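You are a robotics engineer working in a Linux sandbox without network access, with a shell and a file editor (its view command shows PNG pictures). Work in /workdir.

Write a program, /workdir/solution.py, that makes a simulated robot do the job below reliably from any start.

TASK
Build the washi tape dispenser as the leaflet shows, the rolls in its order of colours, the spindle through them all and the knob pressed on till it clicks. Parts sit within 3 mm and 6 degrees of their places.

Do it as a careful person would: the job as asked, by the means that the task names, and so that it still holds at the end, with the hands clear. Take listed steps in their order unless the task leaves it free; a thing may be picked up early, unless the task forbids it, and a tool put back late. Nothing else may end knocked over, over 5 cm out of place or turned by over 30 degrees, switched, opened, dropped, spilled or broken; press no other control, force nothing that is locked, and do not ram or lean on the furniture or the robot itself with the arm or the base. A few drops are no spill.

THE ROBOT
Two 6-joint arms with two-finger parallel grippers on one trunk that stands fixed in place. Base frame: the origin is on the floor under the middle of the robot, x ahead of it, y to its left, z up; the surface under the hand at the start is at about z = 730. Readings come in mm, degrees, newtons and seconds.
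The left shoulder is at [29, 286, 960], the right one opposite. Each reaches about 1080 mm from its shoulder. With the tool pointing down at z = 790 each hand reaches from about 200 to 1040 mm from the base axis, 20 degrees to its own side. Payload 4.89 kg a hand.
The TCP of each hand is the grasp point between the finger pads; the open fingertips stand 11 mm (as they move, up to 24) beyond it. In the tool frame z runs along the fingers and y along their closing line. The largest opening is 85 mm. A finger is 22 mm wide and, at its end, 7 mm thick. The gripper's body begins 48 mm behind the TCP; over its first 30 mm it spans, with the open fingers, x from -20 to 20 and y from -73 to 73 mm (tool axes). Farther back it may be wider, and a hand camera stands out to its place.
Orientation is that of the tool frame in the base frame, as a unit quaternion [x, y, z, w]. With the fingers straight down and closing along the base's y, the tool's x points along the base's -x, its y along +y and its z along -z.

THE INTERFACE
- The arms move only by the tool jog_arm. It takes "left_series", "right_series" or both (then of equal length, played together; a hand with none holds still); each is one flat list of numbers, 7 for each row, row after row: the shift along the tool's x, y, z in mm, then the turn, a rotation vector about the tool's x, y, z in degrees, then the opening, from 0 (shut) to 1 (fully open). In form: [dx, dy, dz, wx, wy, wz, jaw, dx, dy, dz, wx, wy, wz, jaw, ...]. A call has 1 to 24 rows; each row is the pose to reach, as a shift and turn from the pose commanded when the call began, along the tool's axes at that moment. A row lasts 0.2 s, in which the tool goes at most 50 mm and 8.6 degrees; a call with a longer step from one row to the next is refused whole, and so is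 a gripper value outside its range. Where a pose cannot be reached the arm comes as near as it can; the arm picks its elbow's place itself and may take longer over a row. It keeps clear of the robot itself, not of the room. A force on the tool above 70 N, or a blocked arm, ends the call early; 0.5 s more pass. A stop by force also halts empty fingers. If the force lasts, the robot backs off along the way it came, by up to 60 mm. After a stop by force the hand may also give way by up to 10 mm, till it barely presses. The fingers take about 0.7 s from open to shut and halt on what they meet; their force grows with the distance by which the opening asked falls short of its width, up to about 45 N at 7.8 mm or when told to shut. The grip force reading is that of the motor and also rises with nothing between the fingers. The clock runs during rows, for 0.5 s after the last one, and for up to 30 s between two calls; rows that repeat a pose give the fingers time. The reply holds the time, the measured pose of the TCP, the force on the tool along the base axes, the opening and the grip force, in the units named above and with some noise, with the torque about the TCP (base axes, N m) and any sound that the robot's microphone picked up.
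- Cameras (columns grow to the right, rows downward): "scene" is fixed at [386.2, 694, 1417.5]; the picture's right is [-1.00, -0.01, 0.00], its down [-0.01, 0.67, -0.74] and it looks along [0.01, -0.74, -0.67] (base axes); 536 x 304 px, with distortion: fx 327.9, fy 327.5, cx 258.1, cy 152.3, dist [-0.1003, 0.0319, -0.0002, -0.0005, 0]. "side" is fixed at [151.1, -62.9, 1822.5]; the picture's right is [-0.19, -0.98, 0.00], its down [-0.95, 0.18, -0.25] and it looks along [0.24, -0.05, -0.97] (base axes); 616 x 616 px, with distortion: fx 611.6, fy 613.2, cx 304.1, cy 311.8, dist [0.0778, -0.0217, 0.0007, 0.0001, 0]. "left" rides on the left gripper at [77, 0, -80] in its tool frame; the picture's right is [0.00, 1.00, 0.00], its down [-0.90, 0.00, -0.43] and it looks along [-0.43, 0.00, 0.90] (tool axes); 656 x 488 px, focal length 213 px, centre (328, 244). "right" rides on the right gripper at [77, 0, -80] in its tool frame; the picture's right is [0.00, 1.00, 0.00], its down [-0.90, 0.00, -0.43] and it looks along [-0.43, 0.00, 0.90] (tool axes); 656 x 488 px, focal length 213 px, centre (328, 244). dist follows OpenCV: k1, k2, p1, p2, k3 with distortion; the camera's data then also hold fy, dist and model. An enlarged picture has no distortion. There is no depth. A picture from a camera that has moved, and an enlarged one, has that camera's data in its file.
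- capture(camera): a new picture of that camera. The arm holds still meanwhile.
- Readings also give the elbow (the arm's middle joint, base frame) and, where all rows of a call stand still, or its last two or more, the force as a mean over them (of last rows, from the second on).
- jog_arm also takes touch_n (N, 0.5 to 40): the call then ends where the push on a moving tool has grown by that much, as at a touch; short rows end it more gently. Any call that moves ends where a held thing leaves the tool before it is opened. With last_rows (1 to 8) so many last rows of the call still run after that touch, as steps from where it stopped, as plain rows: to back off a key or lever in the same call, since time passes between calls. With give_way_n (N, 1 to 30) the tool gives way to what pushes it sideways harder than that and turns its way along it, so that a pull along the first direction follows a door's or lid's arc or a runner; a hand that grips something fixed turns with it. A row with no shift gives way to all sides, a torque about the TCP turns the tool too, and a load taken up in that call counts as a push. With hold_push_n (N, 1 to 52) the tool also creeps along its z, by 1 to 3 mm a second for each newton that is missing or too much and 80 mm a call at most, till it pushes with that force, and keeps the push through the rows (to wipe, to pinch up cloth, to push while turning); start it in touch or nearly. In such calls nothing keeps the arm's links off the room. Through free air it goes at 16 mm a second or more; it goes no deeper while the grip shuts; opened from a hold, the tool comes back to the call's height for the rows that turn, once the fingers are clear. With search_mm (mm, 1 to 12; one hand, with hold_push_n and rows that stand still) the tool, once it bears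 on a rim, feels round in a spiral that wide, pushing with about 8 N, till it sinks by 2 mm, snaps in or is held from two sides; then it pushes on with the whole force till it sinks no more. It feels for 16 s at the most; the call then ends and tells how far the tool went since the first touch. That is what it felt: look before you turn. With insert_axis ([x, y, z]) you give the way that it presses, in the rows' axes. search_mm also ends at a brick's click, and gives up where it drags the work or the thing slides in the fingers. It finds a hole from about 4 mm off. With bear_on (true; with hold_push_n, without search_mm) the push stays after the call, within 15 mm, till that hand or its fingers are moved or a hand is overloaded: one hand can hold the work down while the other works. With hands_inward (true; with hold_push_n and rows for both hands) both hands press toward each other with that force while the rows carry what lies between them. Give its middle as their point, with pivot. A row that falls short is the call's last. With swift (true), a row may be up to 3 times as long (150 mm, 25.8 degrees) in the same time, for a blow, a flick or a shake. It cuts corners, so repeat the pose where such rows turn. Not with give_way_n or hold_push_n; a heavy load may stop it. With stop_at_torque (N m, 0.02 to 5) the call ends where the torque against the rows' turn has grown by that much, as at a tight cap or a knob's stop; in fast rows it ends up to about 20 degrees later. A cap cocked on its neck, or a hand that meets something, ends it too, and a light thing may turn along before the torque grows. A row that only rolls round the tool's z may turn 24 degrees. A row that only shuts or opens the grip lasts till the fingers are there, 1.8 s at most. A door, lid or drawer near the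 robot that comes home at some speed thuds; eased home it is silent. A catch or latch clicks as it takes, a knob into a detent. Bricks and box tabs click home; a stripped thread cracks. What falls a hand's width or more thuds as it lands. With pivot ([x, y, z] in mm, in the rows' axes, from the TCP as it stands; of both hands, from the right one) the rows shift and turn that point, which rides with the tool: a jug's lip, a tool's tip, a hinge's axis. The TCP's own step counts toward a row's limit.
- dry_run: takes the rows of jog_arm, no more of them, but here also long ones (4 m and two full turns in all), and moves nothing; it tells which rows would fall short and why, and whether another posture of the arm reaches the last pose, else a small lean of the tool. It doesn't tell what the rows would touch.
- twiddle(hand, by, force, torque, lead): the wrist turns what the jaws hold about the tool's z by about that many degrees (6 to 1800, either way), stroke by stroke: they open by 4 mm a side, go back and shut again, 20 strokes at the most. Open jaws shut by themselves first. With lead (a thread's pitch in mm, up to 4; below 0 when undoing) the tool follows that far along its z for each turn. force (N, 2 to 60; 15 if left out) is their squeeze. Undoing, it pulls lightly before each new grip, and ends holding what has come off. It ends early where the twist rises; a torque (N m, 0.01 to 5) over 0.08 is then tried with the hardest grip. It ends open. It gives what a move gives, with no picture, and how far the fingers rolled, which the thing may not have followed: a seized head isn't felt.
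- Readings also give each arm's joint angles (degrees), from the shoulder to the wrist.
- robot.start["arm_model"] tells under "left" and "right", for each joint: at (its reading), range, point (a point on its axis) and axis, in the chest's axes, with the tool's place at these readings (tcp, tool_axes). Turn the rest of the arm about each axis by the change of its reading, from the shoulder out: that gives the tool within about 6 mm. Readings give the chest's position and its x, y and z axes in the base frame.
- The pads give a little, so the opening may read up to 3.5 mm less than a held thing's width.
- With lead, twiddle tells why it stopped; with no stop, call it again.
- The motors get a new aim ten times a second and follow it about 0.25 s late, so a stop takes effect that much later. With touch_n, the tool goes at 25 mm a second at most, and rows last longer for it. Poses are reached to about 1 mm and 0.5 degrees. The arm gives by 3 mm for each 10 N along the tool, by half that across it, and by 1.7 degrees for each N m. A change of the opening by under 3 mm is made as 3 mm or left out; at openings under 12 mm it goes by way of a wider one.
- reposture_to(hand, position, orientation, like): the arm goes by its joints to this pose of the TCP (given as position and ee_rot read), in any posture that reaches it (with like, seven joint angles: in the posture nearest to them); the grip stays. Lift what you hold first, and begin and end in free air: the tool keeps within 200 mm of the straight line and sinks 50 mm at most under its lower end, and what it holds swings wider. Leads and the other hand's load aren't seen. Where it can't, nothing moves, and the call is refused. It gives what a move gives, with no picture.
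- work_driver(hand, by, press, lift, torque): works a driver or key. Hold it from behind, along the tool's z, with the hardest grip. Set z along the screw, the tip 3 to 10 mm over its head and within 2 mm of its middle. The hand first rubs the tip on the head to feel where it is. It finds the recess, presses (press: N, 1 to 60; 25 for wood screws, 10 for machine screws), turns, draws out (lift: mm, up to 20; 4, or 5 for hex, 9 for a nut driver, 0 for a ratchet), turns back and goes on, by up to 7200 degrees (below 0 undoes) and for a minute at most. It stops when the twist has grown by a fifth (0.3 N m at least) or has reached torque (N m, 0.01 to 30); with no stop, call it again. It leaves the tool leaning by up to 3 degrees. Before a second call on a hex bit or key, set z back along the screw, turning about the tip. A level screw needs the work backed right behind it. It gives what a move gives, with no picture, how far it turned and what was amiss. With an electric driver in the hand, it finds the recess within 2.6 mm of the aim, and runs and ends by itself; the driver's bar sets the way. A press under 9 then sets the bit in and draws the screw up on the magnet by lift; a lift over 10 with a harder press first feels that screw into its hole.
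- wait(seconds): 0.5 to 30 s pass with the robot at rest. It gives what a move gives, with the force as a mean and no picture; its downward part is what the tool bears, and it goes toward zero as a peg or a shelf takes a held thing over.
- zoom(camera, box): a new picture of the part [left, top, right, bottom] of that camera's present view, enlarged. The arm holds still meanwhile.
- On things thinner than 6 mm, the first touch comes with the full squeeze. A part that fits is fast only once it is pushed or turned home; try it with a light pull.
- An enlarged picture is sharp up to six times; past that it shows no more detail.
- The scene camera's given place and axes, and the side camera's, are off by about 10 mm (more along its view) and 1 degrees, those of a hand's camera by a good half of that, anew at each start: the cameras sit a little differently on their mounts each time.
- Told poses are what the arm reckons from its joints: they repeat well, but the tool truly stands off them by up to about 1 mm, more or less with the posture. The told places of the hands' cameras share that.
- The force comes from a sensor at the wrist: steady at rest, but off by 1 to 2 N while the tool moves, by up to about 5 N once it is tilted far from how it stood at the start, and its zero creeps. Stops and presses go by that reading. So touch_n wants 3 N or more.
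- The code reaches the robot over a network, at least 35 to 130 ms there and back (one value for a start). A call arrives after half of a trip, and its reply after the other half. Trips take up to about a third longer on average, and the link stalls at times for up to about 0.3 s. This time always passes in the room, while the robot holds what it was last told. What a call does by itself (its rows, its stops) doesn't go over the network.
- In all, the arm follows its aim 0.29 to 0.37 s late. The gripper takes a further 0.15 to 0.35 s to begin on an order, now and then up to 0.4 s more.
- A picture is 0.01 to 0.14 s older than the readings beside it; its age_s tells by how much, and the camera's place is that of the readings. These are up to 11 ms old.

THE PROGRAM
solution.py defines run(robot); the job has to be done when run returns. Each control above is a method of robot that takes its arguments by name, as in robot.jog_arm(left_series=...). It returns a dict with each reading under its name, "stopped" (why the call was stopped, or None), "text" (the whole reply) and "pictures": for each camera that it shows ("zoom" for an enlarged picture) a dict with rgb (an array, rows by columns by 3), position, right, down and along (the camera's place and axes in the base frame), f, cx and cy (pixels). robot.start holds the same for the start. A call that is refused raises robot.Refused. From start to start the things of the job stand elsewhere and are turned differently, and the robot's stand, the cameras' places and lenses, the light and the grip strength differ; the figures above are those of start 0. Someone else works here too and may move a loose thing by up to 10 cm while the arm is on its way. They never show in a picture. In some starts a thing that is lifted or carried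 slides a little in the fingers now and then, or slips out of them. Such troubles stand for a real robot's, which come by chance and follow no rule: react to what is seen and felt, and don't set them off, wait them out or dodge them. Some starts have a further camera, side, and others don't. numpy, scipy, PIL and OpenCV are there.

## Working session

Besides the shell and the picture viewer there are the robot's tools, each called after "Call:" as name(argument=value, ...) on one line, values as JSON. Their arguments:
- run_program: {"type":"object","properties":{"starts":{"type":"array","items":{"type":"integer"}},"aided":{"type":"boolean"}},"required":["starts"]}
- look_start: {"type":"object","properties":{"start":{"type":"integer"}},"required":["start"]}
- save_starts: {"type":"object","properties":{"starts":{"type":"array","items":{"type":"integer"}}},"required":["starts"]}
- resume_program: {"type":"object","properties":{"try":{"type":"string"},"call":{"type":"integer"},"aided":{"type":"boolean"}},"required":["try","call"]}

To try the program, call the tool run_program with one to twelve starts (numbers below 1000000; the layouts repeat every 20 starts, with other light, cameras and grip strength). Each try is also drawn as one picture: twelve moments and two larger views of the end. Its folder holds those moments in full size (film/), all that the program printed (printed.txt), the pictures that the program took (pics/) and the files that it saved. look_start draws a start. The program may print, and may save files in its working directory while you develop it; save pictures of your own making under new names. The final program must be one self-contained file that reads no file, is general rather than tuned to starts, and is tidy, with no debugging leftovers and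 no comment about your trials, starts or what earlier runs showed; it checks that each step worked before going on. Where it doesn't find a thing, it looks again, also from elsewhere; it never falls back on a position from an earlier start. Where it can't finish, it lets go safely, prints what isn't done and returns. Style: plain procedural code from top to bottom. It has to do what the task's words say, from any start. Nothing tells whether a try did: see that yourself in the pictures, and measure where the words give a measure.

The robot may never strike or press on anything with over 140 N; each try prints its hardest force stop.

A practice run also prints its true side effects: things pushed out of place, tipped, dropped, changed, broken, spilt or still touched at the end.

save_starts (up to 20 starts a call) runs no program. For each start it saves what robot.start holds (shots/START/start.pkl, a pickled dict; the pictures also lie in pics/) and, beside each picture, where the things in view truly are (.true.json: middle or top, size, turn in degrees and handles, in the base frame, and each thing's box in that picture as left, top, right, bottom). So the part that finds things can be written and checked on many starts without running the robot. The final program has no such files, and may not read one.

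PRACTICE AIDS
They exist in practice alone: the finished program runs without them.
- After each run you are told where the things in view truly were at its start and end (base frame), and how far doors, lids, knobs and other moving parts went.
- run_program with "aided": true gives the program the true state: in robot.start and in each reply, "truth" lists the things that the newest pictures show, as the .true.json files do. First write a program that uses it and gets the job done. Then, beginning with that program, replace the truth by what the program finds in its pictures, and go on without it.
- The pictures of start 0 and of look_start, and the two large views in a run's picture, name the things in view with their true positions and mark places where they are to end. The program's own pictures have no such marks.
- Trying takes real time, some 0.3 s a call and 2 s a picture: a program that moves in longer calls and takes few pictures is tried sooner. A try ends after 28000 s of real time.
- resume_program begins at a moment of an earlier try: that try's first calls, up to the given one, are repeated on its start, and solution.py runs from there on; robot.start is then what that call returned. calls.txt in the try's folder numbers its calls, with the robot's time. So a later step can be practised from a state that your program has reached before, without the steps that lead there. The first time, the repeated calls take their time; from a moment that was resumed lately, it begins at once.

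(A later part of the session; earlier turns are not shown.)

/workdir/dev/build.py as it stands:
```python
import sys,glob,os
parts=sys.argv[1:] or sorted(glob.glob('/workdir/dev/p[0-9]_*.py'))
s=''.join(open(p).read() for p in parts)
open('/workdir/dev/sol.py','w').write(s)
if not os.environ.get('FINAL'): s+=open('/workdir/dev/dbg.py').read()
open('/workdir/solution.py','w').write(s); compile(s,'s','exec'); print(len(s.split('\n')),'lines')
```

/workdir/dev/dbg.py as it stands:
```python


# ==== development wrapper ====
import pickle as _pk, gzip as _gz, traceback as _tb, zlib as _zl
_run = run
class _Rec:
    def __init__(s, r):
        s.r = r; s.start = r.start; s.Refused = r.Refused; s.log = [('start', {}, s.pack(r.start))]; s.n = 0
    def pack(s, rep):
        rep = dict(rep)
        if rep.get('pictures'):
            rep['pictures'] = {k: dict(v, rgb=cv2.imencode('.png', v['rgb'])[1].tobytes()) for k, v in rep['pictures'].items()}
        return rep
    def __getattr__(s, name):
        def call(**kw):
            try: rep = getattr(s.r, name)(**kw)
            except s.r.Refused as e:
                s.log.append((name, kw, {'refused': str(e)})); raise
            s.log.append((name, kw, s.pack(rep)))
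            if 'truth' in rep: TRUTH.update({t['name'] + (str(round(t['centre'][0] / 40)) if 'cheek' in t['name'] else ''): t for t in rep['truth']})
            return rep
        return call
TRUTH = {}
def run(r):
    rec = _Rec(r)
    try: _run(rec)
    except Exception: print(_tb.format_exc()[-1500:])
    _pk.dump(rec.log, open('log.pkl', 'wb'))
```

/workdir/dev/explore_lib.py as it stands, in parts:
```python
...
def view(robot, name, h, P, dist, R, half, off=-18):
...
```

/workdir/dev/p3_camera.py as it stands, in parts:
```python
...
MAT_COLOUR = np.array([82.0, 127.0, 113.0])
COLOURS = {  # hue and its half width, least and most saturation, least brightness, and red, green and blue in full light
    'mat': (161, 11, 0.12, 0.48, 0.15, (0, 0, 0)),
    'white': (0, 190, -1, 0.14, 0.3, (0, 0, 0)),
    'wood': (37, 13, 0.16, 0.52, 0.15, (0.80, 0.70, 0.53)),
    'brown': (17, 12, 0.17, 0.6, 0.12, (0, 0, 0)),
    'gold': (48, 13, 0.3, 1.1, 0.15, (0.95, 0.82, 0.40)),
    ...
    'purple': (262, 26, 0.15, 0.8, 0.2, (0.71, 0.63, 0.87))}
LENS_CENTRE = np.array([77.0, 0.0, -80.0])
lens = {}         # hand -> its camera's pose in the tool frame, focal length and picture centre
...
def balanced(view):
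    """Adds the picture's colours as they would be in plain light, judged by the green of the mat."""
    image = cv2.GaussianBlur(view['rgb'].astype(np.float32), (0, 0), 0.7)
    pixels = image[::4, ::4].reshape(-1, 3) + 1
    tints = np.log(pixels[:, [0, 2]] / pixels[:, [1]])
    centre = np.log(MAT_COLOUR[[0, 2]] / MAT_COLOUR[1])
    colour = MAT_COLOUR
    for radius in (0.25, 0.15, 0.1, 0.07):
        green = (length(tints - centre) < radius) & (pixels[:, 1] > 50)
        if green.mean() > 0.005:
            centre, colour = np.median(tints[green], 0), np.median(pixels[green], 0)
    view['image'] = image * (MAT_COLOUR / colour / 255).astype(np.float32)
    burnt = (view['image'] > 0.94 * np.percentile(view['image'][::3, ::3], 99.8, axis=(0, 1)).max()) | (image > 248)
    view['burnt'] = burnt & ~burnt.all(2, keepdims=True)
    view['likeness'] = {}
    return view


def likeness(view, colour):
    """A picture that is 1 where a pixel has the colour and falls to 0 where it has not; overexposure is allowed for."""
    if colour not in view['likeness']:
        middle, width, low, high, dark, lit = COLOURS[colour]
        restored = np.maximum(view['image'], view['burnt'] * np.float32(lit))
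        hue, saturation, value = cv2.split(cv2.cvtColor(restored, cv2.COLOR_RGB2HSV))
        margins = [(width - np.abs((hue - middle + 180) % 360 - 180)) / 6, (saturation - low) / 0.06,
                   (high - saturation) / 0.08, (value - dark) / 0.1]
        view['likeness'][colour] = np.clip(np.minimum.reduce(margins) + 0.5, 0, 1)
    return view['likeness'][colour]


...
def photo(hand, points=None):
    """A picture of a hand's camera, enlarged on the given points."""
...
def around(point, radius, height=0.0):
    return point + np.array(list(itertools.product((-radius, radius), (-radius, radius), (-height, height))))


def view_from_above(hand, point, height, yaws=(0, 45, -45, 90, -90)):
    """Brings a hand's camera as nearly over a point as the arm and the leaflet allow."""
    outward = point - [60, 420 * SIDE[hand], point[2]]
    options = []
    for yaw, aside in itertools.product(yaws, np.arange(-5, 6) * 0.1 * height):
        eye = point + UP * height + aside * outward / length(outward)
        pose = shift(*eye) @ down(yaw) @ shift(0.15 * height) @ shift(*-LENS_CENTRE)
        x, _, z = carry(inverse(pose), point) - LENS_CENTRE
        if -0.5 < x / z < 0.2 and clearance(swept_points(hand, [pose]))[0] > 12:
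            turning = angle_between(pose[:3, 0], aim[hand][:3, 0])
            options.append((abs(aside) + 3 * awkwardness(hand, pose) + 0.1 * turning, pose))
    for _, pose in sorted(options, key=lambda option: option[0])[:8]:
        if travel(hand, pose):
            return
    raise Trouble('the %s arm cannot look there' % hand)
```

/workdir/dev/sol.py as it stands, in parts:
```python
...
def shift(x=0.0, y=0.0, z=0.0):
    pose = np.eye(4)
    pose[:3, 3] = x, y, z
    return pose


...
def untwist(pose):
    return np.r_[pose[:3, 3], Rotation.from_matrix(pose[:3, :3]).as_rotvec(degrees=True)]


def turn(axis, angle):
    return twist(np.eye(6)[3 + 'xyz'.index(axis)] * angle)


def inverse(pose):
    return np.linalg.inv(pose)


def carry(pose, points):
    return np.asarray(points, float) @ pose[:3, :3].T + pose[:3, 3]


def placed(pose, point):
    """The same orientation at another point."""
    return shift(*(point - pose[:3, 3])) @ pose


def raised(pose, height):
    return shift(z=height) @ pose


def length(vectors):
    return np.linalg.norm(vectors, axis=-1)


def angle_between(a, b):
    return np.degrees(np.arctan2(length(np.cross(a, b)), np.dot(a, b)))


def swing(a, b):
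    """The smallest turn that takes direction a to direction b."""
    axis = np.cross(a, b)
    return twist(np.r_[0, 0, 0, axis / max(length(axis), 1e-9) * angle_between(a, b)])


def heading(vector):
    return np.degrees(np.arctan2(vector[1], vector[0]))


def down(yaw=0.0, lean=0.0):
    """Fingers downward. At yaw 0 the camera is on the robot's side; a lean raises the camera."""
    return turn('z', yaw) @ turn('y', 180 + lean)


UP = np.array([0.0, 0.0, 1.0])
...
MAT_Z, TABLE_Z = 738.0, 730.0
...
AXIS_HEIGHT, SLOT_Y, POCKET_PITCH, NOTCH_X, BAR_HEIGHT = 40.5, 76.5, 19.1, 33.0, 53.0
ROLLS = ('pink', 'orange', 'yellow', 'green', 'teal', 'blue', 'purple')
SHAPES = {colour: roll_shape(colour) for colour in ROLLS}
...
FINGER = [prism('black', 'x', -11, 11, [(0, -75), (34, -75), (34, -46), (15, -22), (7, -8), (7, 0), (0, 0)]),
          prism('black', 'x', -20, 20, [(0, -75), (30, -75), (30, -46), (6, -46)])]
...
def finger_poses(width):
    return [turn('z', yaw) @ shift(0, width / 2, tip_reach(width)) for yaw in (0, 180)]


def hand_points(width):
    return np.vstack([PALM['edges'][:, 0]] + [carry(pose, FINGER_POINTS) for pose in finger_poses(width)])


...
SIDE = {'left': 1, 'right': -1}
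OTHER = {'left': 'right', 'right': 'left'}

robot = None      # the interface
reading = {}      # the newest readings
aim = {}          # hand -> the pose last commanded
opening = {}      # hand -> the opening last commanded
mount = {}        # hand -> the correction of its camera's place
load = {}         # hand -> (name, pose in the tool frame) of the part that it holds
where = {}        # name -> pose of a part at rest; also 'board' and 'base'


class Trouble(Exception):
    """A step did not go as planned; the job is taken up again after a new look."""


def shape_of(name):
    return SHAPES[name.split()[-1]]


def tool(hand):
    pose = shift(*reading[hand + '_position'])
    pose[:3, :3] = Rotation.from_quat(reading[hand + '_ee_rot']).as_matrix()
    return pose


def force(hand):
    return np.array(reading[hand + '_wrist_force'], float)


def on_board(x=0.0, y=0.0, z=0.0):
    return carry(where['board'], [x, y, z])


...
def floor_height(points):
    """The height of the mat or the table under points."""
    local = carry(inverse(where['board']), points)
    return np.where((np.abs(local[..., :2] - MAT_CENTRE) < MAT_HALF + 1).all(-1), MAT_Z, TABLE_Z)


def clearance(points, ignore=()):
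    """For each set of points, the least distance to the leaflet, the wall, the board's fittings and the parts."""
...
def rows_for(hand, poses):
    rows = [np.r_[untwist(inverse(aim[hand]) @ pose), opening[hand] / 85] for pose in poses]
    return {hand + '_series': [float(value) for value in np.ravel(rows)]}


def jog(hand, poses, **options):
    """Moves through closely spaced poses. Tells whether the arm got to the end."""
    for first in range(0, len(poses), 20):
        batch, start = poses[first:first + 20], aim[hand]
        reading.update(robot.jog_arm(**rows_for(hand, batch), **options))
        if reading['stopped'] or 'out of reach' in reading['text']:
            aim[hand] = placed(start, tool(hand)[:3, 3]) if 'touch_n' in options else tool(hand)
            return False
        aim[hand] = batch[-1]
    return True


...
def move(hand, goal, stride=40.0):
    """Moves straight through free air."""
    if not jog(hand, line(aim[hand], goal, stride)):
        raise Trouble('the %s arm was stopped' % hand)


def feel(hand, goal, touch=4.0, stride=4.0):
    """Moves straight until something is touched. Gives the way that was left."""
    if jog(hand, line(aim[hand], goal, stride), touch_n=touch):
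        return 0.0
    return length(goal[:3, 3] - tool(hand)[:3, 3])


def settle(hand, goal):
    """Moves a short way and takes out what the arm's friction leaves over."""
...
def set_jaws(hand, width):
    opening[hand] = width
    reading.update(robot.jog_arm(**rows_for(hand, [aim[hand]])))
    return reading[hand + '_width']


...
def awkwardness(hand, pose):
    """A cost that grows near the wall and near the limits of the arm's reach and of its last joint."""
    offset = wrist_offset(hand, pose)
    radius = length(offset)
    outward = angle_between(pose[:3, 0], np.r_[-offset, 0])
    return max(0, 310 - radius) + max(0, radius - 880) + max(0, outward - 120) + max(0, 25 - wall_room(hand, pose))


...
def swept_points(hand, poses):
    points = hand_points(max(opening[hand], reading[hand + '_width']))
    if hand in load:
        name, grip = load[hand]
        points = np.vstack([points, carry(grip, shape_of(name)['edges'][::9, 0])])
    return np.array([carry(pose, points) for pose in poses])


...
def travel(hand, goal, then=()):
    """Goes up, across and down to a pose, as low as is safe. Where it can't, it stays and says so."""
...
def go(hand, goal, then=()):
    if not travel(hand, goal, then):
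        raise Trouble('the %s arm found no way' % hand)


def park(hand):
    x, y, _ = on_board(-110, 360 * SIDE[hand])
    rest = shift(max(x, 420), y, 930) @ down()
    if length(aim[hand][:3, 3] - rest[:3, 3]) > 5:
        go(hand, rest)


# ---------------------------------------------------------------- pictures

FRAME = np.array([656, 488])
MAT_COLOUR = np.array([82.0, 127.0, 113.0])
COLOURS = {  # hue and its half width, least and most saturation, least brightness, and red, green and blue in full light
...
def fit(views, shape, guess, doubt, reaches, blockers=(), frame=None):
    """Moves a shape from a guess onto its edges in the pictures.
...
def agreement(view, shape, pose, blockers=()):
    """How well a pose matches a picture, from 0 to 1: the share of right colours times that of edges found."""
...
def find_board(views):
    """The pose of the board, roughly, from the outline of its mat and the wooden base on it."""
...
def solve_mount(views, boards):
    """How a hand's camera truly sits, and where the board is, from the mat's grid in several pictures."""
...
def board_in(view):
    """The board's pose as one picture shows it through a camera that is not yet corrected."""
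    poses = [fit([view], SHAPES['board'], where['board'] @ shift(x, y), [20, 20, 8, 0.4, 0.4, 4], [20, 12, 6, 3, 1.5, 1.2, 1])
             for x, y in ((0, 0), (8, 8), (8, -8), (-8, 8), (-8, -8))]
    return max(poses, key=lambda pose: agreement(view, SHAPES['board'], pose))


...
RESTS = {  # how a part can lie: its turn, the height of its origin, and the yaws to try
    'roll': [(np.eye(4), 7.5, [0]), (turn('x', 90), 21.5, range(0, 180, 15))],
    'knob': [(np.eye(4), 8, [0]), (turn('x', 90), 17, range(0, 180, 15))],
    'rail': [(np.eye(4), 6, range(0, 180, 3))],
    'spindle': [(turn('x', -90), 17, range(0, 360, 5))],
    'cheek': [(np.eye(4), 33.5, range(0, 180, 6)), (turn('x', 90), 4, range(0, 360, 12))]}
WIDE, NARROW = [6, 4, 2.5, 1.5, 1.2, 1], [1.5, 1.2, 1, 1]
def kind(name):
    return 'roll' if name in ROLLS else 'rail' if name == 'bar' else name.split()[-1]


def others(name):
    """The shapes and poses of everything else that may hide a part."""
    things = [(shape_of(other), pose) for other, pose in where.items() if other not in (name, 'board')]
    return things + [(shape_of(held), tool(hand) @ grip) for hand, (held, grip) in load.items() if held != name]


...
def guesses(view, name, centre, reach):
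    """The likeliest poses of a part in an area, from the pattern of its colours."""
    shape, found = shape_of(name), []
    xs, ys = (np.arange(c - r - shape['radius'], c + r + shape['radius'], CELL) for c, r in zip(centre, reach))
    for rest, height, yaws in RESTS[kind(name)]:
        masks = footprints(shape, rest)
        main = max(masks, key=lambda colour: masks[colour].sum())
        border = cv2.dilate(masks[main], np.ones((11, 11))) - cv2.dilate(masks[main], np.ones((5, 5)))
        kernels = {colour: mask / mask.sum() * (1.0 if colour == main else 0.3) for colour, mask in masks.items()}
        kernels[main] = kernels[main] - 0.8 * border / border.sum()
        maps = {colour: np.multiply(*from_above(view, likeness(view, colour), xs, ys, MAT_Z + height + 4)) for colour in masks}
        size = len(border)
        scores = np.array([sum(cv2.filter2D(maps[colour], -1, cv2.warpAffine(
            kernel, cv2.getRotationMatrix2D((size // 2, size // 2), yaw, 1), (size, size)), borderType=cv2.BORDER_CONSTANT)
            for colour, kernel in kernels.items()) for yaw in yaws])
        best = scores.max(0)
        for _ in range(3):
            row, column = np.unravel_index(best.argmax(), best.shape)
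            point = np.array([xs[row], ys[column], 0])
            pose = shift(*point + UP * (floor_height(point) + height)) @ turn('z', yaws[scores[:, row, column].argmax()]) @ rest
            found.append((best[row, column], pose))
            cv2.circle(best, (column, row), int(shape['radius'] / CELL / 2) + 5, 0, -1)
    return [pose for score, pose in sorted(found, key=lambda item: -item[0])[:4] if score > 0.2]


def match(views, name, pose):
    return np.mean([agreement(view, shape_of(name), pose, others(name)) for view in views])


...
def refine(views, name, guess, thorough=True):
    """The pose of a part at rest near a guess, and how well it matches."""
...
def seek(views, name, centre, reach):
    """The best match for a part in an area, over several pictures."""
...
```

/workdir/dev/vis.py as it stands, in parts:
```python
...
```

```bash
cd /workdir/dev && python3 - <<'E'
import re
def sub(f,a,b,n=1):
    s=open(f).read(); assert a in s,(f,a); open(f,'w').write(s.replace(a,b,n))
# colours
s=open('p3_camera.py').read()
i=s.index('COLOURS = {'); j=s.index('LENS_CENTRE')
s=s[:i]+'''COLOURS = {  # red, green and blue in full light; then windows: hue, its half width, least and most saturation, least value
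    'mat': [(0, 0, 0), (161, 11, 0.12, 0.48, 0.15)],
    'white': [(0, 0, 0), (0, 190, -1, 0.14, 0.3)],
    'wood': [(0.80, 0.70, 0.53), (37, 13, 0.16, 0.52, 0.15)],
    'brown': [(0, 0, 0), (17, 12, 0.17, 0.6, 0.12)],
    'gold': [(0.95, 0.82, 0.40), (48, 13, 0.3, 1.1, 0.15), (70, 26, 0.1, 0.6, 0.85)],
    'red': [(0.90, 0.51, 0.49), (2, 13, 0.28, 0.8, 0.2)],
    'pink': [(0.92, 0.69, 0.67), (3, 18, 0.12, 0.42, 0.3)],
    'orange': [(0.90, 0.57, 0.33), (25, 10, 0.44, 1.1, 0.25)],
    'yellow': [(0.92, 0.79, 0.33), (48, 10, 0.46, 1.1, 0.25)],
    'green': [(0.60, 0.80, 0.56), (104, 28, 0.18, 0.8, 0.2)],
    'teal': [(0, 0, 0), (180, 11, 0.42, 1.1, 0.15)],
    'blue': [(0.41, 0.57, 0.80), (215, 18, 0.27, 1.1, 0.2)],
    'purple': [(0.71, 0.63, 0.87), (262, 26, 0.15, 0.8, 0.2)]}
'''+s[j:]
i=s.index("        middle, width, low"); j=s.index("    return view['likeness'][colour]")
s=s[:i]+'''        lit, *windows = COLOURS[colour]
        restored = np.maximum(view['image'], view['burnt'] * np.float32(lit))
        hue, saturation, value = cv2.split(cv2.cvtColor(restored, cv2.COLOR_RGB2HSV))
        margins = [np.minimum.reduce([(width - np.abs((hue - middle + 180) % 360 - 180)) / 6, (saturation - low) / 0.06,
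                                      (high - saturation) / 0.08, (value - dark) / 0.1])
                   for middle, width, low, high, dark in windows]
        view['likeness'][colour] = np.clip(np.max(margins, 0) + 0.5, 0, 1)
'''+s[j:]
s=s.replace("""    burnt = (view['image'] > 0.94 * np.percentile(view['image'][::3, ::3], 99.8, axis=(0, 1)).max()) | (image > 248)
""","""    burnt = image > np.maximum(0.94 * np.percentile(pixels, 99.8, axis=0), 205)
""")
open('p3_camera.py','w').write(s)
E
cd .. && python3 dev/build.py && python3 dev/t10.py | cut -c1-900
```

```text
882 lines
0 20 cheek 0.74 e0 > 0.96 xy0.3 z0.2 t1/0 | cheek 0.85 e1 > 0.96 xy0.3 z0.4 t0/0 | bar 0.76 e3 > 0.95 xy1.7 z-0.2 t3/0 | rail 0.40 e8 > 0.84 xy1.2 z-4.7 t2/0 | knob 0.73 e2 > 0.99 xy0.5 z-0.8 t6/0 | pink 0.52 e2 > 0.90 xy0.1 z0.3 t23/22 | orange 0.45 e2 > 0.89 xy0.2 z2.0 t1/0 | yellow 0.50 e7 > 0.95 xy0.3 z1.6 t0/0 | green 0.49 e4 > 0.95 xy0.1 z0.9 t1/0 | teal 0.30 e3 > 0.94 xy0.3 z1.9 t1/0 | blue 0.35 e2 > 0.95 xy0.3 z1.2 t1/0 | purple 0.41 e3 > 0.94 xy0.1 z0.5 t0/0 | spindle 0.82 e5 > 0.74 xy0.7 z-0.2 t88/90
3 20 cheek 0.88 e1 > 0.89 xy0.2 z-0.4 t0/0 | cheek 0.68 e290 > 0.00 xy290.2 z-7.8 t0/0 | bar 0.55 e1 > 0.89 xy1.0 z-0.3 t3/0 | rail 0.52 e1 > 0.90 xy0.2 z-0.7 t1/0 | knob 0.78 e1 > 0.99 xy0.8 z-2.0 t0/0 | pink 0.55 e3 > 0.81 xy0.2 z0.0 t0/0 | orange 0.40 e1 > 0.86 xy0.2 z1.5 t0/0 | yellow 0.21 e1 > 0.93 xy0.2 z1.0 t0/0 | green 0.46 e1 > 0.93 xy0.1 z1.0 t0/0 | teal 0.45 e11 > 0.89 xy0.1 z1.1 t15/15 | blue 0.52 e3 > 0.91 xy0.0 z0.8 t0/0 | purple 0.44 e1 > 0.93 xy0.2 z1.0 t1/0 | spindle 0.77 e2 > 0.80 xy0.7 z-1.2 t90/90
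8 20 cheek 0.84 e1 > 0.90 xy0.2 z-0.6 t0/0 | cheek 0.60 e345 > 0.00 xy345.1 z-6.6 t0/0 | bar 0.73 e3 > 0.93 xy0.8 z-1.4 t2/0 | rail 0.52 e5 > 0.84 xy1.1 z-4.2 t0/0 | knob 0.75 e2 > 1.00 xy0.2 z-1.6 t0/0 | pink 0.48 e2 > 0.92 xy0.1 z0.6 t0/0 | orange 0.57 e2 > 0.93 xy0.2 z1.0 t0/0 | yellow 0.64 e14 > 0.94 xy0.0 z0.1 t0/0 | green 0.51 e3 > 0.90 xy0.1 z0.7 t0/0 | teal 0.46 e6 > 0.93 xy0.3 z1.8 t0/0 | blue 0.42 e1 > 0.93 xy0.2 z1.0 t0/0 | purple 0.51 e3 > 0.86 xy0.1 z-0.1 t13/13 | spindle 0.84 e5 > 0.75 xy0.4 z-1.9 t89/90
13 21 cheek 0.85 e1 > 0.93 xy0.1 z-0.7 t0/0 | cheek 0.34 e383 > 0.00 xy381.6 z-33.6 t90/0 | bar 0.38 e11 > 0.80 xy4.4 z-8.1 t9/0 | rail 0.60 e12 > 0.70 xy6.9 z-7.0 t16/14 | knob 0.73 e4 > 0.97 xy0.5 z-2.8 t18/17 | pink 0.50 e3 > 0.70 xy0.1 z0.6 t0/0 | orange 0.51 e2 > 0.97 xy0.1 z1.0 t0/0 | yellow 0.50 e1 > 0.98 xy0.1 z0.7 t0/0 | green 0.48 e4 > 0.96 xy0.1 z0.4 t0/0 | teal 0.39 e2 > 0.97 xy0.1 z0.8 t0/0 | blue 0.45 e3 > 0.97 xy0.1 z0.7 t0/0 | purple 0.35 e2 > 0.96 xy0.1 z0.4 t0/0 | spindle 0.81 e4 > 0.78 xy0.5 z-1.5 t89/90
16 20 cheek 0.83 e1 > 0.91 xy0.3 z0.2 t0/0 | cheek 0.19 e292 > 0.00 xy289.4 z-35.0 t90/0 | bar 0.52 e8 > 0.57 xy1.4 z-3.5 t5/0 | rail 0.66 e3 > 0.94 xy0.3 z0.2 t87/90 | knob 0.76 e1 > 0.99 xy0.6 z-0.9 t1/0 | pink 0.52 e4 > 0.98 xy0.0 z0.4 t0/0 | orange 0.47 e2 > 0.75 xy0.1 z0.4 t0/0 | yellow 0.47 e7 > 0.98 xy0.1 z0.4 t0/0 | green 0.41 e2 > 0.97 xy0.1 z0.6 t0/0 | teal 0.53 e0 > 0.94 xy0.1 z0.8 t0/0 | blue 0.39 e2 > 0.97 xy0.0 z0.4 t1/0 | purple 0.43 e0 > 0.98 xy0.0 z0.2 t0/0 | spindle 0.81 e5 > 0.79 xy0.7 z-0.2 t88/90
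18 21 cheek 0.77 e0 > 0.87 xy0.1 z0.2 t0/0 | cheek 0.48 e228 > 0.00 xy228.1 z-8.8 t0/0 | bar 0.54 e3 > 0.82 xy2.0 z0.7 t6/0 | rail 0.67 e3 > 0.88 xy0.6 z-1.2 t20/23 | knob 0.69 e1 > 0.98 xy0.0 z-0.6 t0/0 | pink 0.43 e2 > 0.93 xy0.1 z0.6 t0/0 | orange 0.57 e5 > 0.97 xy0.2 z1.2 t0/0 | yellow 0.47 e1 > 0.97 xy0.2 z0.9 t0/0 | green 0.54 e7 > 0.96 xy0.1 z-0.1 t18/18 | teal 0.28 e4 > 0.97 xy0.1 z0.6 t1/0 | blue 0.43 e6 > 0.92 xy0.1 z-0.4 t18/19 | purple 0.41 e2 > 0.97 xy0.1 z0.6 t1/0 | spindle 0.76 e4 > 0.82 xy1.3 z-1.5 t89/90
```

```bash
cd /workdir/dev && grep -n "burnt" p3_camera.py && python3 - <<'E'
def sub(f,a,b,n=1):
    s=open(f).read(); assert a in s,(f,a); open(f,'w').write(s.replace(a,b,n))
# ---- motion: lost-load check, general send
sub('p2_motion.py','''def jog(hand, poses, **options):
    """Moves through closely spaced poses. Tells whether the arm got to the end."""
    for first in range(0, len(poses), 20):
        batch, start = poses[first:first + 20], aim[hand]
        reading.update(robot.jog_arm(**rows_for(hand, batch), **options))
        if reading['stopped'] or 'out of reach' in reading['text']:
            aim[hand] = placed(start, tool(hand)[:3, 3]) if 'touch_n' in options else tool(hand)
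            return False
        aim[hand] = batch[-1]
    return True
''','''def play(paths, **options):
    """One call of the arms, with a list of poses for each hand that moves. Tells whether they got to the end."""
    series = {key: rows for hand in paths for key, rows in rows_for(hand, paths[hand]).items()}
    reading.update(robot.jog_arm(**series, **options))
    arrived = not reading['stopped'] and 'out of reach' not in reading['text']
    for hand, poses in paths.items():
        aim[hand] = poses[-1] if arrived else placed(poses[0], tool(hand)[:3, 3]) if 'touch_n' in options else tool(hand)
    for hand, (name, grip) in list(load.items()):
        if reading[hand + '_width'] < opening[hand] + 1.2:
            del load[hand]
            where[name] = shift(*(tool(hand) @ grip)[:2, 3], MAT_Z)
            raise Trouble('the %s slipped out of the fingers' % name)
    return arrived


def jog(hand, poses, **options):
    return all(play({hand: poses[first:first + 20]}, **options) for first in range(0, len(poses), 20))
''')
sub('p2_motion.py','''    opening[hand] = width
    reading.update(robot.jog_arm(**rows_for(hand, [aim[hand]])))
''','''    opening[hand] = width
    play({hand: [aim[hand]]})
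''')
sub('p2_motion.py','''        go(hand, rest)
''','''        go(hand, rest)


def make_room(hand):
    if OTHER[hand] not in load:
        park(OTHER[hand])
''')
# ---- find
sub('p6_find.py','''        best = scores.max(0)
''','''        best = scores.max(0)
        if main == 'white':
            best *= floor_height(np.dstack([*np.meshgrid(xs, ys, indexing='ij'), 0 * best]) + 0.0) == MAT_Z
''')
E
cat >> p5_board.py <<'E'
def calibrate(hand):
    """Finds how a hand's camera sits, and with it the board's exact place."""
    make_room(hand)
    views, boards = [], []
    for height in (200, 240):
        for y, yaw in ((120 * SIDE[hand], 0), (0, 90 * SIDE[hand]), (-120 * SIDE[hand], 0), (0, -90 * SIDE[hand])):
            if view_from_above(hand, on_board(-10, y), height, [yaw]):
                views.append(photo(hand))
                boards.append(board_in(views[-1]))
        if len(views) > 2:
            board, correction, fitted = solve_mount(views, boards)
            print('cal', hand, len(views), fitted, untwist(board).round(1), untwist(correction).round(1))  # DBG
            if fitted:
                where['board'], mount[hand] = board, correction
                return
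    raise Trouble('the %s camera does not show the mat clearly' % hand)


def get_bearings():
    """Finds the board from high up, then corrects both hand cameras on its mat."""
    for hand in SIDE:
        aim[hand], opening[hand], mount[hand] = tool(hand), 85, np.eye(4)
        move(hand, raised(aim[hand], max(0, 1090 - aim[hand][2, 3])))
    views = []
    for x, y in ((400, 250), (600, 200), (450, 380)):
        for hand in sorted(SIDE, key=lambda hand: SIDE[hand] * aim[hand][1, 3]):
            move(hand, shift(x, y * SIDE[hand], 1170) @ down(0, -15))
        views += [photo(hand) for hand in SIDE]
        board = find_board(views)
        if board is not None:
            where['board'] = where['base'] = board
            for hand in ('right', 'left'):
                calibrate(hand)
            where['base'] = where['board']
            return
    raise Trouble('the board is nowhere to be seen')


E
python3 - <<'E'
def sub(f,a,b,n=1):
    s=open(f).read(); assert a in s,(f,a); open(f,'w').write(s.replace(a,b,n))
sub('p3_camera.py','''    for _, pose in sorted(options, key=lambda option: option[0])[:8]:
        if travel(hand, pose):
            return
    raise Trouble('the %s arm cannot look there' % hand)
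''','''    return any(travel(hand, pose) for _, pose in sorted(options, key=lambda option: option[0])[:8])
''')
sub('p3_camera.py','as the arm and the leaflet allow."""','as the arm and the leaflet allow. Tells whether it could."""')
E
cat >> p6_find.py <<'E'
def hands_for(name, point):
    """Both hands, the one that is better placed for a part first."""
    usual = 'right' if kind(name) in ('roll', 'spindle') and name not in begun else 'left'
    above = shift(*point + 60 * UP) @ down()
    return sorted(SIDE, key=lambda hand: awkwardness(hand, above) + 150 * (hand != usual))


def look_down(hands, point, height, yaws=(0, 45, -45, 90, -90)):
    """Brings the camera of the first hand that can get there over a point."""
    for hand in hands:
        make_room(hand)
        if view_from_above(hand, point, height, yaws):
            return hand
    raise Trouble('neither hand can look there')


def close_look(hand, name):
    return photo(hand, around(where[name][:3, 3], shape_of(name)['radius'] + 30, 10))


def survey():
    """Notes where the loose parts lie, from three pictures along the board."""
    for hand, y in (('left', 270), ('left', 0), ('right', -270)):
        view = photo(look_down([hand, OTHER[hand]], on_board(-40, y), 310, [0]))
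        for name in ORDER:
            if name not in done and (name not in where or certainty[name] < 0.4):
                pose, score = seek([view], name, on_board(20, y)[:2], (220, 230))
                if score > certainty.get(name, 0.2):
                    where[name], certainty[name] = pose, score


def confirm(name):
    """Looks closely at the place where a part is thought to be. Gives the picture, or None if it is not there."""
    point = where[name][:3, 3]
    view = close_look(look_down(hands_for(name, point), point, 200), name)
    where[name], score = refine([view], name, where[name])
    note('confirm', name, where[name], score)  # DBG
    if score > 0.45:
        return view
    del where[name]


def locate(name):
    """Finds a part, wherever it has got to, and gives a close picture of it."""
    stations = [on_board(x, y) for x in (-60, 70) for y in (0, 260, -260)] + [on_board(0, 450), on_board(0, -430)]
    if name in where:
        last = np.r_[where[name][:2, 3], MAT_Z]
        stations = [last] + sorted(stations, key=lambda point: length(point - last))
        if view := confirm(name):
            return view
    for point in stations:
        view = photo(look_down(hands_for(name, point), point, 290))
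        pose, score = seek([view], name, point[:2], (220, 230))
        if score > 0.15:
            where[name] = pose
            if view := confirm(name):
                return view
    raise Trouble('the %s is nowhere to be seen' % name)


E
cat > p7_grip.py <<'E'
# ---------------------------------------------------------------- taking and holding

SPINS = [turn('z', angle) for angle in range(0, 360, 15)]
SYMMETRIES = {'roll': SPINS + [spin @ turn('x', 180) for spin in SPINS], 'knob': SPINS, 'spindle': SPINS,
              'cheek': [np.eye(4), turn('z', 180)], 'rail': [turn(axis, angle) for axis, angle in zip('xxyz', (0, 180, 180, 180))]}
RIM_GRIP = turn('x', -90) @ down(-90) @ shift(-1.5, 0, -15)
GRIPS = {  # the tool's pose in the part's frame, a cost, and the part's width between the fingers
    'roll': [(down(0, lean) @ shift(z=-16.5), 20 + abs(lean), 43) for lean in (0, 15, -15, 30, -30)]
            + [(RIM_GRIP, 0, 43)],
    'knob': [(down(0, -30) @ shift(3, 0, -19.5), 0, 34)],
    'spindle': [(shift(z=-40) @ turn('x', 90) @ down(-90, 20) @ shift(z=-12), 0, 24)],
    'cheek': [(shift(z=28.5) @ down(), 0, 8)],
    'rail': [(turn('y', roll) @ shift(y=along) @ down(90, lean) @ shift(z=-23.5), abs(along) + abs(lean), width)
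             for roll, width in ((0, 10), (90, 12)) for along in (0, 15, -15) for lean in (0, 15, -15)]}


def aligned(name, pose, like):
    """Of the poses that put a part in the same place, the one that is turned most like another pose."""
    if kind(name) in ('cheek', 'rail'):
        return min((pose @ same for same in SYMMETRIES[kind(name)]), key=lambda p: length(untwist(inverse(like) @ p)[3:]))
    flipped = kind(name) == 'roll' and pose[:3, 2] @ like[:3, 2] < 0
    return placed(swing(like[:3, 2], pose[:3, 2] * (-1 if flipped else 1)) @ like, pose[:3, 3])


def squeeze_for(name):
    """The opening to ask for: the rolls are held lightly, all else firmly."""
    return 37.5 if kind(name) == 'roll' else 0


def grasps(name, hands):
    """The ways to take a part where it lies, best first, each as hand, tool pose and the part's width."""
    pose, options = where[name], []
    if kind(name) not in ('cheek', 'rail'):
        pose = aligned(name, pose, turn('z', heading(pose[:3, 2]) + 90) @ turn('x', 90))
    for same, (grip, cost, width) in itertools.product(SYMMETRIES[kind(name)], GRIPS[kind(name)]):
        grasp = pose @ same @ grip
        tilt, slant = angle_between(grasp[:3, 2], -UP), abs(90 - angle_between(grasp[:3, 1], UP))
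        if tilt > 55 or slant > 40:
            continue
        points = carry(grasp, np.vstack([hand_points(width), hand_points(width + SLACK)]))
        sunk = max(0, (floor_height(points) + 1.5 - points[:, 2]).max() / np.cos(np.radians(tilt)))
        grasp = grasp @ shift(z=-sunk)
        room = clearance(np.array([carry(grasp @ shift(z=z), hand_points(width + SLACK)) for z in (0, -20, -45)]), [name]).min()
        if sunk < 7 and room > -1:
            cost += 0.2 * tilt + 0.5 * slant + 5 * sunk + 12 * max(0, 6 - room)
            cost += sum(60 * np.exp(-(angle_between(grasp[:3, 1], axis) / 25) ** 2) for axis in failed.get(name, []))
            for rank, hand in enumerate(hands):
                extra = 60 * rank + awkwardness(hand, grasp) + 0.08 * angle_between(grasp[:3, 0], aim[hand][:3, 0])
                options.append((cost + extra, hand, grasp, width))
    return [option[1:] for option in sorted(options, key=lambda option: option[0])]


def approach(name, hands):
    """Brings a hand, open, to just above a part."""
    for hand, grasp, width in grasps(name, hands)[:12]:
        make_room(hand)
        opening[hand] = width + SLACK
        if travel(hand, grasp @ shift(z=-45), then=[grasp]):
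            return hand, grasp, width
    raise Trouble('no hand can get at the %s' % name)


def take(name, view):
    """Picks up a part that a picture has just shown. Gives the hand that holds it."""
    hands = hands_for(name, where[name][:3, 3])
    hand, grasp, width = approach(name, ['right'] if name == 'spindle' else ['left'] if name == 'knob' else hands)
    second = close_look(hand, name)
    where[name], _ = refine([second, view], name, where[name])
    note('hover', name, where[name], match([second], name, where[name]))  # DBG
    if match([second], name, where[name]) < 0.4:
        raise Trouble('the %s is no longer where it was' % name)
    hand, grasp, width = approach(name, [hand])
    failed.setdefault(name, []).extend([grasp[:3, 1], -grasp[:3, 1]])
    blocked = feel(hand, grasp, touch=5, stride=4) > 3
    if blocked or abs(set_jaws(hand, squeeze_for(name)) - width) > 4:
        set_jaws(hand, width + SLACK)
        move(hand, grasp @ shift(z=-45), 15)
        raise Trouble('the fingers did not get hold of the %s' % name)
    print('  took', name, hand, reading[hand + '_width'], untwist(inverse(tool(hand)) @ grasp).round(1))  # DBG
    del failed[name][-2:]
    load[hand] = name, inverse(tool(hand)) @ where.pop(name)
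    move(hand, raised(aim[hand], 30), 10)
    return hand


def check_load(hand, also=np.zeros((0, 3))):
    """Measures how a part sits in the fingers. Gives the picture, which takes in some more points."""
    name, grip = load[hand]
    shape, blockers, best = shape_of(name), others(name), (0.0, None)
    view = photo(hand, np.vstack([carry(tool(hand) @ grip, 1.4 * shape['edges'][::5, 0]), also]))
    for angle, reaches in ((0, NARROW), (0, WIDE), (15, WIDE), (-15, WIDE), (35, WIDE), (-35, WIDE)):
        guess = tool(hand) @ shift(z=18) @ turn('y', angle) @ shift(z=-18) @ grip
        pose = fit([view], shape, guess, [4, 1, 4, 1, 6, 1], reaches, blockers, tool(hand))
        best = max(best, (agreement(view, shape, pose, blockers), pose), key=lambda option: option[0])
        if best[0] > 0.6 and reaches is WIDE:
            break
    if best[0] < 0.3:
        raise Trouble('the %s cannot be made out in the fingers' % name)
    print('  held', name, '%.2f' % best[0], untwist(inverse(tool(hand)) @ aligned(name, best[1], tool(hand) @ grip) @ inverse(placed(grip, np.zeros(3))) @ shift(*-grip[:3, 3]))[3:].round(1), (inverse(tool(hand)) @ best[1])[:3, 3].round(1), grip[:3, 3].round(1))  # DBG
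    load[hand] = name, inverse(tool(hand)) @ best[1]
    return view


def tool_for(hand, pose, attitude):
    """The tool pose, turned about like attitude, that brings the held part to a pose."""
    name, grip = load[hand]
    return aligned(name, pose, attitude @ grip) @ inverse(grip)


def release(hand, slack):
    """Opens the fingers a little and notes where the part stays."""
    name, grip = load.pop(hand)
    where[name] = tool(hand) @ grip
    set_jaws(hand, reading[hand + '_width'] + slack)


def hand_over(giver):
    """Passes a roll that is held flat to the other hand, which takes it by its rim."""
    taker, (name, _) = OTHER[giver], load[giver]
    facing = turn('z', 180 * (giver == 'left'))
    attitude, options = turn('x', -60 * SIDE[giver]) @ down(), []
    for x, y, z in itertools.product((0, -60, 60, 120), (135, 170, 100), (85, 115, 145)):
        meeting = shift(*on_board(x, y * SIDE[giver], z)) @ facing @ turn('x', 60)
        giving, taking = tool_for(giver, meeting, attitude), meeting @ RIM_GRIP
        room = min(clearance(swept_points(giver, [giving]))[0], clearance(carry(taking, hand_points(64))[None])[0])
        if room > 12:
            options.append((awkwardness(giver, giving) + awkwardness(taker, taking) + 0.1 * abs(x) + 0.2 * abs(y - 135) + z, meeting))
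    for _, meeting in sorted(options, key=lambda option: option[0])[:6]:
        if travel(giver, tool_for(giver, meeting, attitude)):
            break
    else:
        raise Trouble('the hands have no place to meet')
    check_load(giver)
    settle(giver, tool_for(giver, meeting, attitude))
    opening[taker] = 60
    go(taker, meeting @ RIM_GRIP @ shift(z=-50), then=[meeting @ RIM_GRIP])
    held = tool(giver) @ load[giver][1]
    view = photo(taker, around(held[:3, 3], 30, 30))
    seen = fit([view], shape_of(name), held, [2, 2, 2, 3, 2, 2], WIDE[1:], others(name) + hand_blockers(giver), np.eye(4))
    print('  meet', (seen - held)[:3, 3].round(1), angle_between(seen[:3, 2], held[:3, 2]).round(1))  # DBG
    taking = aligned(name, seen, meeting) @ RIM_GRIP
    blocked = feel(taker, taking, touch=6, stride=5) > 3
    if blocked or abs(set_jaws(taker, squeeze_for(name)) - 42) > 2.5:
        set_jaws(taker, 60)
        move(taker, taking @ shift(z=-60), 15)
        raise Trouble('the other hand did not get hold of the %s' % name)
    del load[giver]
    load[taker] = name, inverse(tool(taker)) @ seen
    set_jaws(giver, 56)
    move(giver, aim[giver] @ shift(z=-55), 20)
    park(giver)
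    return taker


def hand_blockers(hand):
    return [(dict(prisms=FINGER, radius=85), tool(hand) @ pose) for pose in finger_poses(reading[hand + '_width'])]


def set_down(hand, lean=0.0):
    """Puts the held part down on a free spot of the mat, leaning over sideways if it is to topple."""
    name, grip = load[hand]
    options = []
    for rest, height, _ in RESTS[kind(name)] + [(turn('y', 90), 8, None)] * (kind(name) == 'rail'):
        attitude = aligned(name, rest, down(heading(rest[:3, 2]) + 90) @ grip) @ inverse(grip)
        options += [(angle_between(pose[:3, 2], -UP), pose, height) for pose in (attitude, aligned(name, rest, down() @ grip) @ inverse(grip))]
    _, attitude, height = min(options, key=lambda option: option[0])
    attitude, options = placed(attitude, np.zeros(3)) @ turn('x', lean), []
    for x, y, yaw in itertools.product(range(-100, 141, 40), range(-340, 341, 40), range(0, 360, 45)):
        pose = turn('z', yaw) @ attitude
        pose = shift(*on_board(x, y, height + 2 * bool(lean)) - carry(pose, grip[:3, 3])) @ pose
        options.append((awkwardness(hand, pose) + 0.2 * length(pose[:2, 3] - aim[hand][:2, 3])
                        + 0.2 * angle_between(pose[:3, 0], aim[hand][:3, 0]) + 0.5 * max(0, x - 40), pose))
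    for _, pose in sorted(options, key=lambda option: option[0]):
        points = swept_points(hand, [pose])
        on_mat = (floor_height(carry(pose @ grip, shape_of(name)['edges'][::9, 0])) == MAT_Z).all()
        if on_mat and clearance(points)[0] > 20 and travel(hand, raised(pose, 35), then=[pose]):
            feel(hand, raised(pose, -6), stride=3)
            release(hand, 10)
            move(hand, aim[hand] @ shift(z=-45), 10)
            return
    raise Trouble('there is no free spot for the %s' % name)


E
cat > p8_build.py <<'E'
# ---------------------------------------------------------------- building


def seat(name):
    """Where a part belongs."""
    if kind(name) == 'cheek':
        return where['base'] @ shift(0, SLOT_Y * SIDE[name.split()[0]], AXIS_HEIGHT)
    if kind(name) == 'roll':
        return where['base'] @ shift(0, POCKET_PITCH * (3 - ROLLS.index(name)), AXIS_HEIGHT) @ turn('x', 90)
    if kind(name) == 'rail':
        return where['base'] @ shift(NOTCH_X if name == 'rail' else -NOTCH_X, 0, BAR_HEIGHT)
    return where['base'] @ shift(0, {'spindle': -2, 'knob': 90}[name], AXIS_HEIGHT - 0.7) @ turn('x', -90)


def is_seated(name):
    error = untwist(inverse(aligned(name, seat(name), where[name])) @ where[name])
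    if name in begun: print('  seated?', name, (where[name] - seat(name))[:3, 3].round(1), error[3:].round(1))  # DBG
    return length(error[:3]) < 3.5 and length(error[3:]) < 7


def measure_base(view):
    level = shift(*where['base'][:2, 3], MAT_Z) @ turn('z', heading(where['base'][:3, 0]))
    fits = [fit([view], SHAPES['base'], level, [1.5, 1.5, 1, 0.15, 0.15, 0.7], reaches, others('base'))
            for reaches in (NARROW, WIDE[2:])]
    where['base'] = max(fits, key=lambda pose: agreement(view, SHAPES['base'], pose, others('base')))
    print('  base', untwist(inverse(where['board']) @ where['base']).round(1), '%.2f' % agreement(view, SHAPES['base'], where['base'], others('base')))  # DBG


def aim_at_seat(hand, attitude):
    """Measures the held part and the base in one picture. Gives the tool pose that seats the part."""
    name, _ = load[hand]
    measure_base(check_load(hand, around(seat(name)[:3, 3] - 20 * UP, 55)))
    return tool_for(hand, seat(name), attitude)


def lower_in(hand, yaws, above, rim, across, slack):
    """Lowers the held part into its seat. Where it lands on the rim, it tries again a little to either side."""
    name, _ = load[hand]
    make_room(hand)
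    options = [tool_for(hand, seat(name), down(yaw)) for yaw in yaws]
    options.sort(key=lambda pose: awkwardness(hand, pose))
    if not any(travel(hand, raised(goal, above), then=[goal]) for goal in options):
        raise Trouble('the %s arm cannot reach the place of the %s' % (hand, name))
    attitude, goal = aim[hand], None
    for count, offset in enumerate((0, 0.7, -0.7, 0, 1.4, -1.4, 2.1, -2.1)):
        if count % 3 == 0:
            move(hand, placed(aim[hand], aim[hand][:3, 3] * [1, 1, 0] + attitude[2, 3] * UP), 15)
            goal = aim_at_seat(hand, attitude)
            move(hand, raised(goal, above))
        trial = shift(*offset * np.array(across)) @ goal
        if feel(hand, raised(trial, rim + 4), touch=5) == 0:
            settle(hand, raised(trial, rim + 4))
            feel(hand, raised(trial, -4), stride=2)
            print('  lower', name, offset, (tool(hand) - trial)[:3, 3].round(1), force(hand))  # DBG
            if tool(hand)[2, 3] < trial[2, 3] + 3.5:
                release(hand, slack)
                begun.add(name)
                move(hand, raised(aim[hand], above), 10)
                return
        else: print('  early touch', name, (tool(hand) - trial)[:3, 3].round(1))  # DBG
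        move(hand, raised(aim[hand], 5), 5)
    move(hand, raised(goal, above), 15)
    raise Trouble('the %s does not go into its place' % name)


def fit_cheek(hand):
    lower_in(hand, [0, 180], 35, 10, (0, 1, 0), 10)


def fit_roll(hand):
    if abs(load[hand][1][2, 2]) > 0.6:
        hand = hand_over(hand)
    lower_in(hand, [-90 * SIDE[hand]], 55, 8, (0, 1, 0), 9)


def fit_rail(hand):
    print('  bar width', reading[hand + '_width'])  # DBG
    if reading[hand + '_width'] > 11:
        set_down(hand, lean=48)
    else:
        lower_in(hand, [-90, 90], 40, 11, (1, 0, 0), 5)


def fingertip(hand, point):
    """The tool pose in which the edge of the shut fingertips meets a point at the dispenser's end."""
    return shift(*point) @ down(90 * SIDE[hand], 15) @ shift(-11, 0, -25)


def push_spindle():
    """Pushes the spindle home by its head, and leaves the right hand's shut fingers against it."""
    head, home = (carry(pose, [0, 0, -93]) for pose in (where['spindle'], seat('spindle')))
    opening['right'] = 0
    go('right', fingertip('right', head * [0, 1, 0] + home * [1, 0, 1] - [0, 18, 0]), then=[fingertip('right', home)])
    short = feel('right', fingertip('right', home), touch=8, stride=3)
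    print('  pushed', round(short, 1), force('right'))  # DBG
    where['spindle'] = seat('spindle') @ shift(z=-short)
    if short > 3:
        move('right', shift(y=-15) @ aim['right'], 10)
        raise Trouble('the spindle does not go through')


def fit_spindle(hand):
    """Feeds the spindle through the right cheek and the rolls as far as the fingers allow, then pushes it home."""
    make_room(hand)
    attitude, outside = down(-90, 20), shift(y=-186)
    go(hand, raised(outside @ tool_for(hand, seat('spindle'), attitude), 15))
    for x, z in ((0, 0), (0, 1.5), (1.5, 0), (-1.5, 0), (0, -1.5)):
        goal = shift(x, 0, z + 0.7) @ aim_at_seat(hand, attitude)
        settle(hand, outside @ goal)
        fed = shift(y=on_board(y=-102)[1] - carry(goal, [0, 0, 14])[1]) @ goal
        short = feel(hand, fed, touch=4, stride=3)
        print('  fed', round(short, 1), force(hand))  # DBG
        if short < 3:
            break
        move(hand, outside @ goal, 10)
    else:
        raise Trouble('the spindle does not go in')
    release(hand, 14)
    begun.add('spindle')
    move(hand, aim[hand] @ shift(z=-50), 15)
    push_spindle()
    move(hand, shift(y=-15) @ aim[hand], 10)


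def press_together(limit):
    """Presses the knob on between both hands, in steps, until it clicks. Tells whether it did."""
    def give(hand, push):
        axes = aim[hand][:3, :3]
        return shift(*axes @ (COMPLIANCE * axes[1] * -SIDE[hand] * push))

    backing, clicked, push = aim['right'], False, 0
    for _ in range(24):
        play({'left': [give('left', 4) @ aim['left']] * 2, 'right': [give('right', push + 4) @ backing] * 2})
        push = (force('left') - unloaded['left'])[1]
        clicked = 'snap' in reading['text'] or 'click' in reading['text']
        print('   press %.1f' % push, (force('right') - unloaded['right'])[1].round(1), reading['left_position'], reading['right_position'], clicked)  # DBG
        if clicked or push > limit or push + (force('right') - unloaded['right'])[1] > 14:
            break
    play({'left': [placed(aim['left'], tool('left')[:3, 3])] * 2, 'right': [shift(y=-2) @ backing] * 2})
    return clicked


def fit_knob(hand):
    """Slides the knob onto the spindle's peg and presses it on, with the right hand backing the spindle."""
    attitude, outside = down(90, 60), shift(y=16)
    push_spindle()
    unloaded['right'] = force('right')
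    go(hand, shift(0, 25, 0) @ tool_for(hand, seat('knob'), attitude), then=[tool_for(hand, seat('knob'), attitude)])
    for x, z in ((0, 0), (0, 1.5), (0, -1.5), (1.5, 0), (-1.5, 0), (0, 3), (0, -3)):
        goal = shift(x, 0, z) @ aim_at_seat(hand, attitude)
        settle(hand, outside @ goal)
        unloaded[hand] = force(hand)
        short = feel(hand, shift(y=-2) @ goal, stride=1.5) - 2
        print('  knob on', x, z, round(short, 1), (tool(hand) - goal)[:3, 3].round(1), force(hand))  # DBG
        if short < 5:
            break
        move(hand, outside @ goal, 5)
    else:
        raise Trouble('the knob does not go onto the peg')
    clicked = press_together(50)
    release(hand, 12)
    begun.add('knob')
    move(hand, aim[hand] @ shift(z=-45), 10)
    move('right', shift(y=-20) @ aim['right'], 10)
    if not clicked:
        raise Trouble('the knob did not click')


FITTERS = {'cheek': fit_cheek, 'roll': fit_roll, 'spindle': fit_spindle, 'knob': fit_knob, 'rail': fit_rail}


def advance(name):
    """Does the next thing that a part needs. Tells whether it was seen to be in its place."""
    holders = [hand for hand in load if load[hand][0] == name]
    if not holders:
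        view = locate(name)
        if is_seated(name):
            return True
        holders = [take(name, view)]
    FITTERS[kind(name)](holders[0])
    return False


def run(interface):
    global robot
    robot = interface
    reading.update(robot.start)
    get_bearings()
    survey()
    print({name: round(score, 2) for name, score in certainty.items()})  # DBG
    for name in ORDER:
        for attempt in range(6):
            try:
                if advance(name):
                    done.add(name)
                    break
            except Trouble as trouble:
                print('%.0f s: %s' % (reading['time'], trouble))
        else:
            print('not done from here on:', name)
            break
    for hand in SIDE:
        park(hand)
    print('end', reading['time'])  # DBG
E
python3 - <<'E'
def sub(f,a,b,n=1):
    s=open(f).read(); assert a in s,(f,a); open(f,'w').write(s.replace(a,b,n))
sub('p2_motion.py','''where = {}        # name -> pose of a part at rest; also 'board' and 'base'
''','''where = {}        # name -> pose of a part at rest; also 'board' and 'base'
certainty = {}    # name -> how well the part matched when it was first seen
failed = {}       # name -> closing directions of the grasps that failed on it
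unloaded = {}     # hand -> its force reading before it touched anything
begun = set()     # the parts that have been put into the dispenser
done = set()      # the parts that have been seen in their places
''')
sub('p2_motion.py',"OTHER = {'left': 'right', 'right': 'left'}\n","""OTHER = {'left': 'right', 'right': 'left'}
ORDER = ('left cheek', 'right cheek', *ROLLS, 'spindle', 'knob', 'rail', 'bar')
SLACK = 14.0                                # how much wider than a part the fingers come down
COMPLIANCE = np.array([0.15, 0.15, 0.3])    # mm that a hand gives for each newton, along the tool's axes
""")
sub('dbg.py','TRUTH = {}\n','''TRUTH = {}
def note(tag, name, pose, score):
    key = {'rail': 'wooden back rail', 'bar': 'gold front bar'}.get(name, name.split()[-1])
    T = [t for n, t in TRUTH.items() if (key + ' washi' in n if name in ROLLS else key in n and 'washi' not in n)]
    e = min((pose[:3, 3] - t['centre'] for t in T), key=length).round(1) if T else ''
    print(' ', tag, name, '%.2f' % score, pose[:3, 3].round(1), 'tilt %.0f' % angle_between(pose[:3, 2], UP), e, 't%.0f' % reading['time'])
np.set_printoptions(suppress=True, linewidth=200)
''')
sub('dbg.py',"    _pk.dump(rec.log","    _pk.dump(dict(where=where, mount=mount, lens=lens), open('state.pkl', 'wb'))\n    _pk.dump(rec.log")
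open('build.py','w').write('''import sys,glob,os
parts=sys.argv[1:] or sorted(glob.glob('/workdir/dev/p[0-9]_*.py'))
s=''.join(open(p).read() for p in parts)
clean=''.join(l for l in s.splitlines(True) if not l.rstrip().endswith('# DBG'))
compile(clean,'s','exec')
full=s+open('/workdir/dev/dbg.py').read()
open('/workdir/dev/sol.py','w').write(full)
s=clean if os.environ.get('FINAL') else full
open('/workdir/solution.py','w').write(s); compile(s,'s','exec'); print(len(clean.split('\\n')),'lines')
''')
E
cd .. && python3 dev/build.py
```

```text
47:    burnt = image > np.maximum(0.94 * np.percentile(pixels, 99.8, axis=0), 205)
48:    view['burnt'] = burnt & ~burnt.all(2, keepdims=True)
57:        restored = np.maximum(view['image'], view['burnt'] * np.float32(lit))
1341 lines
```

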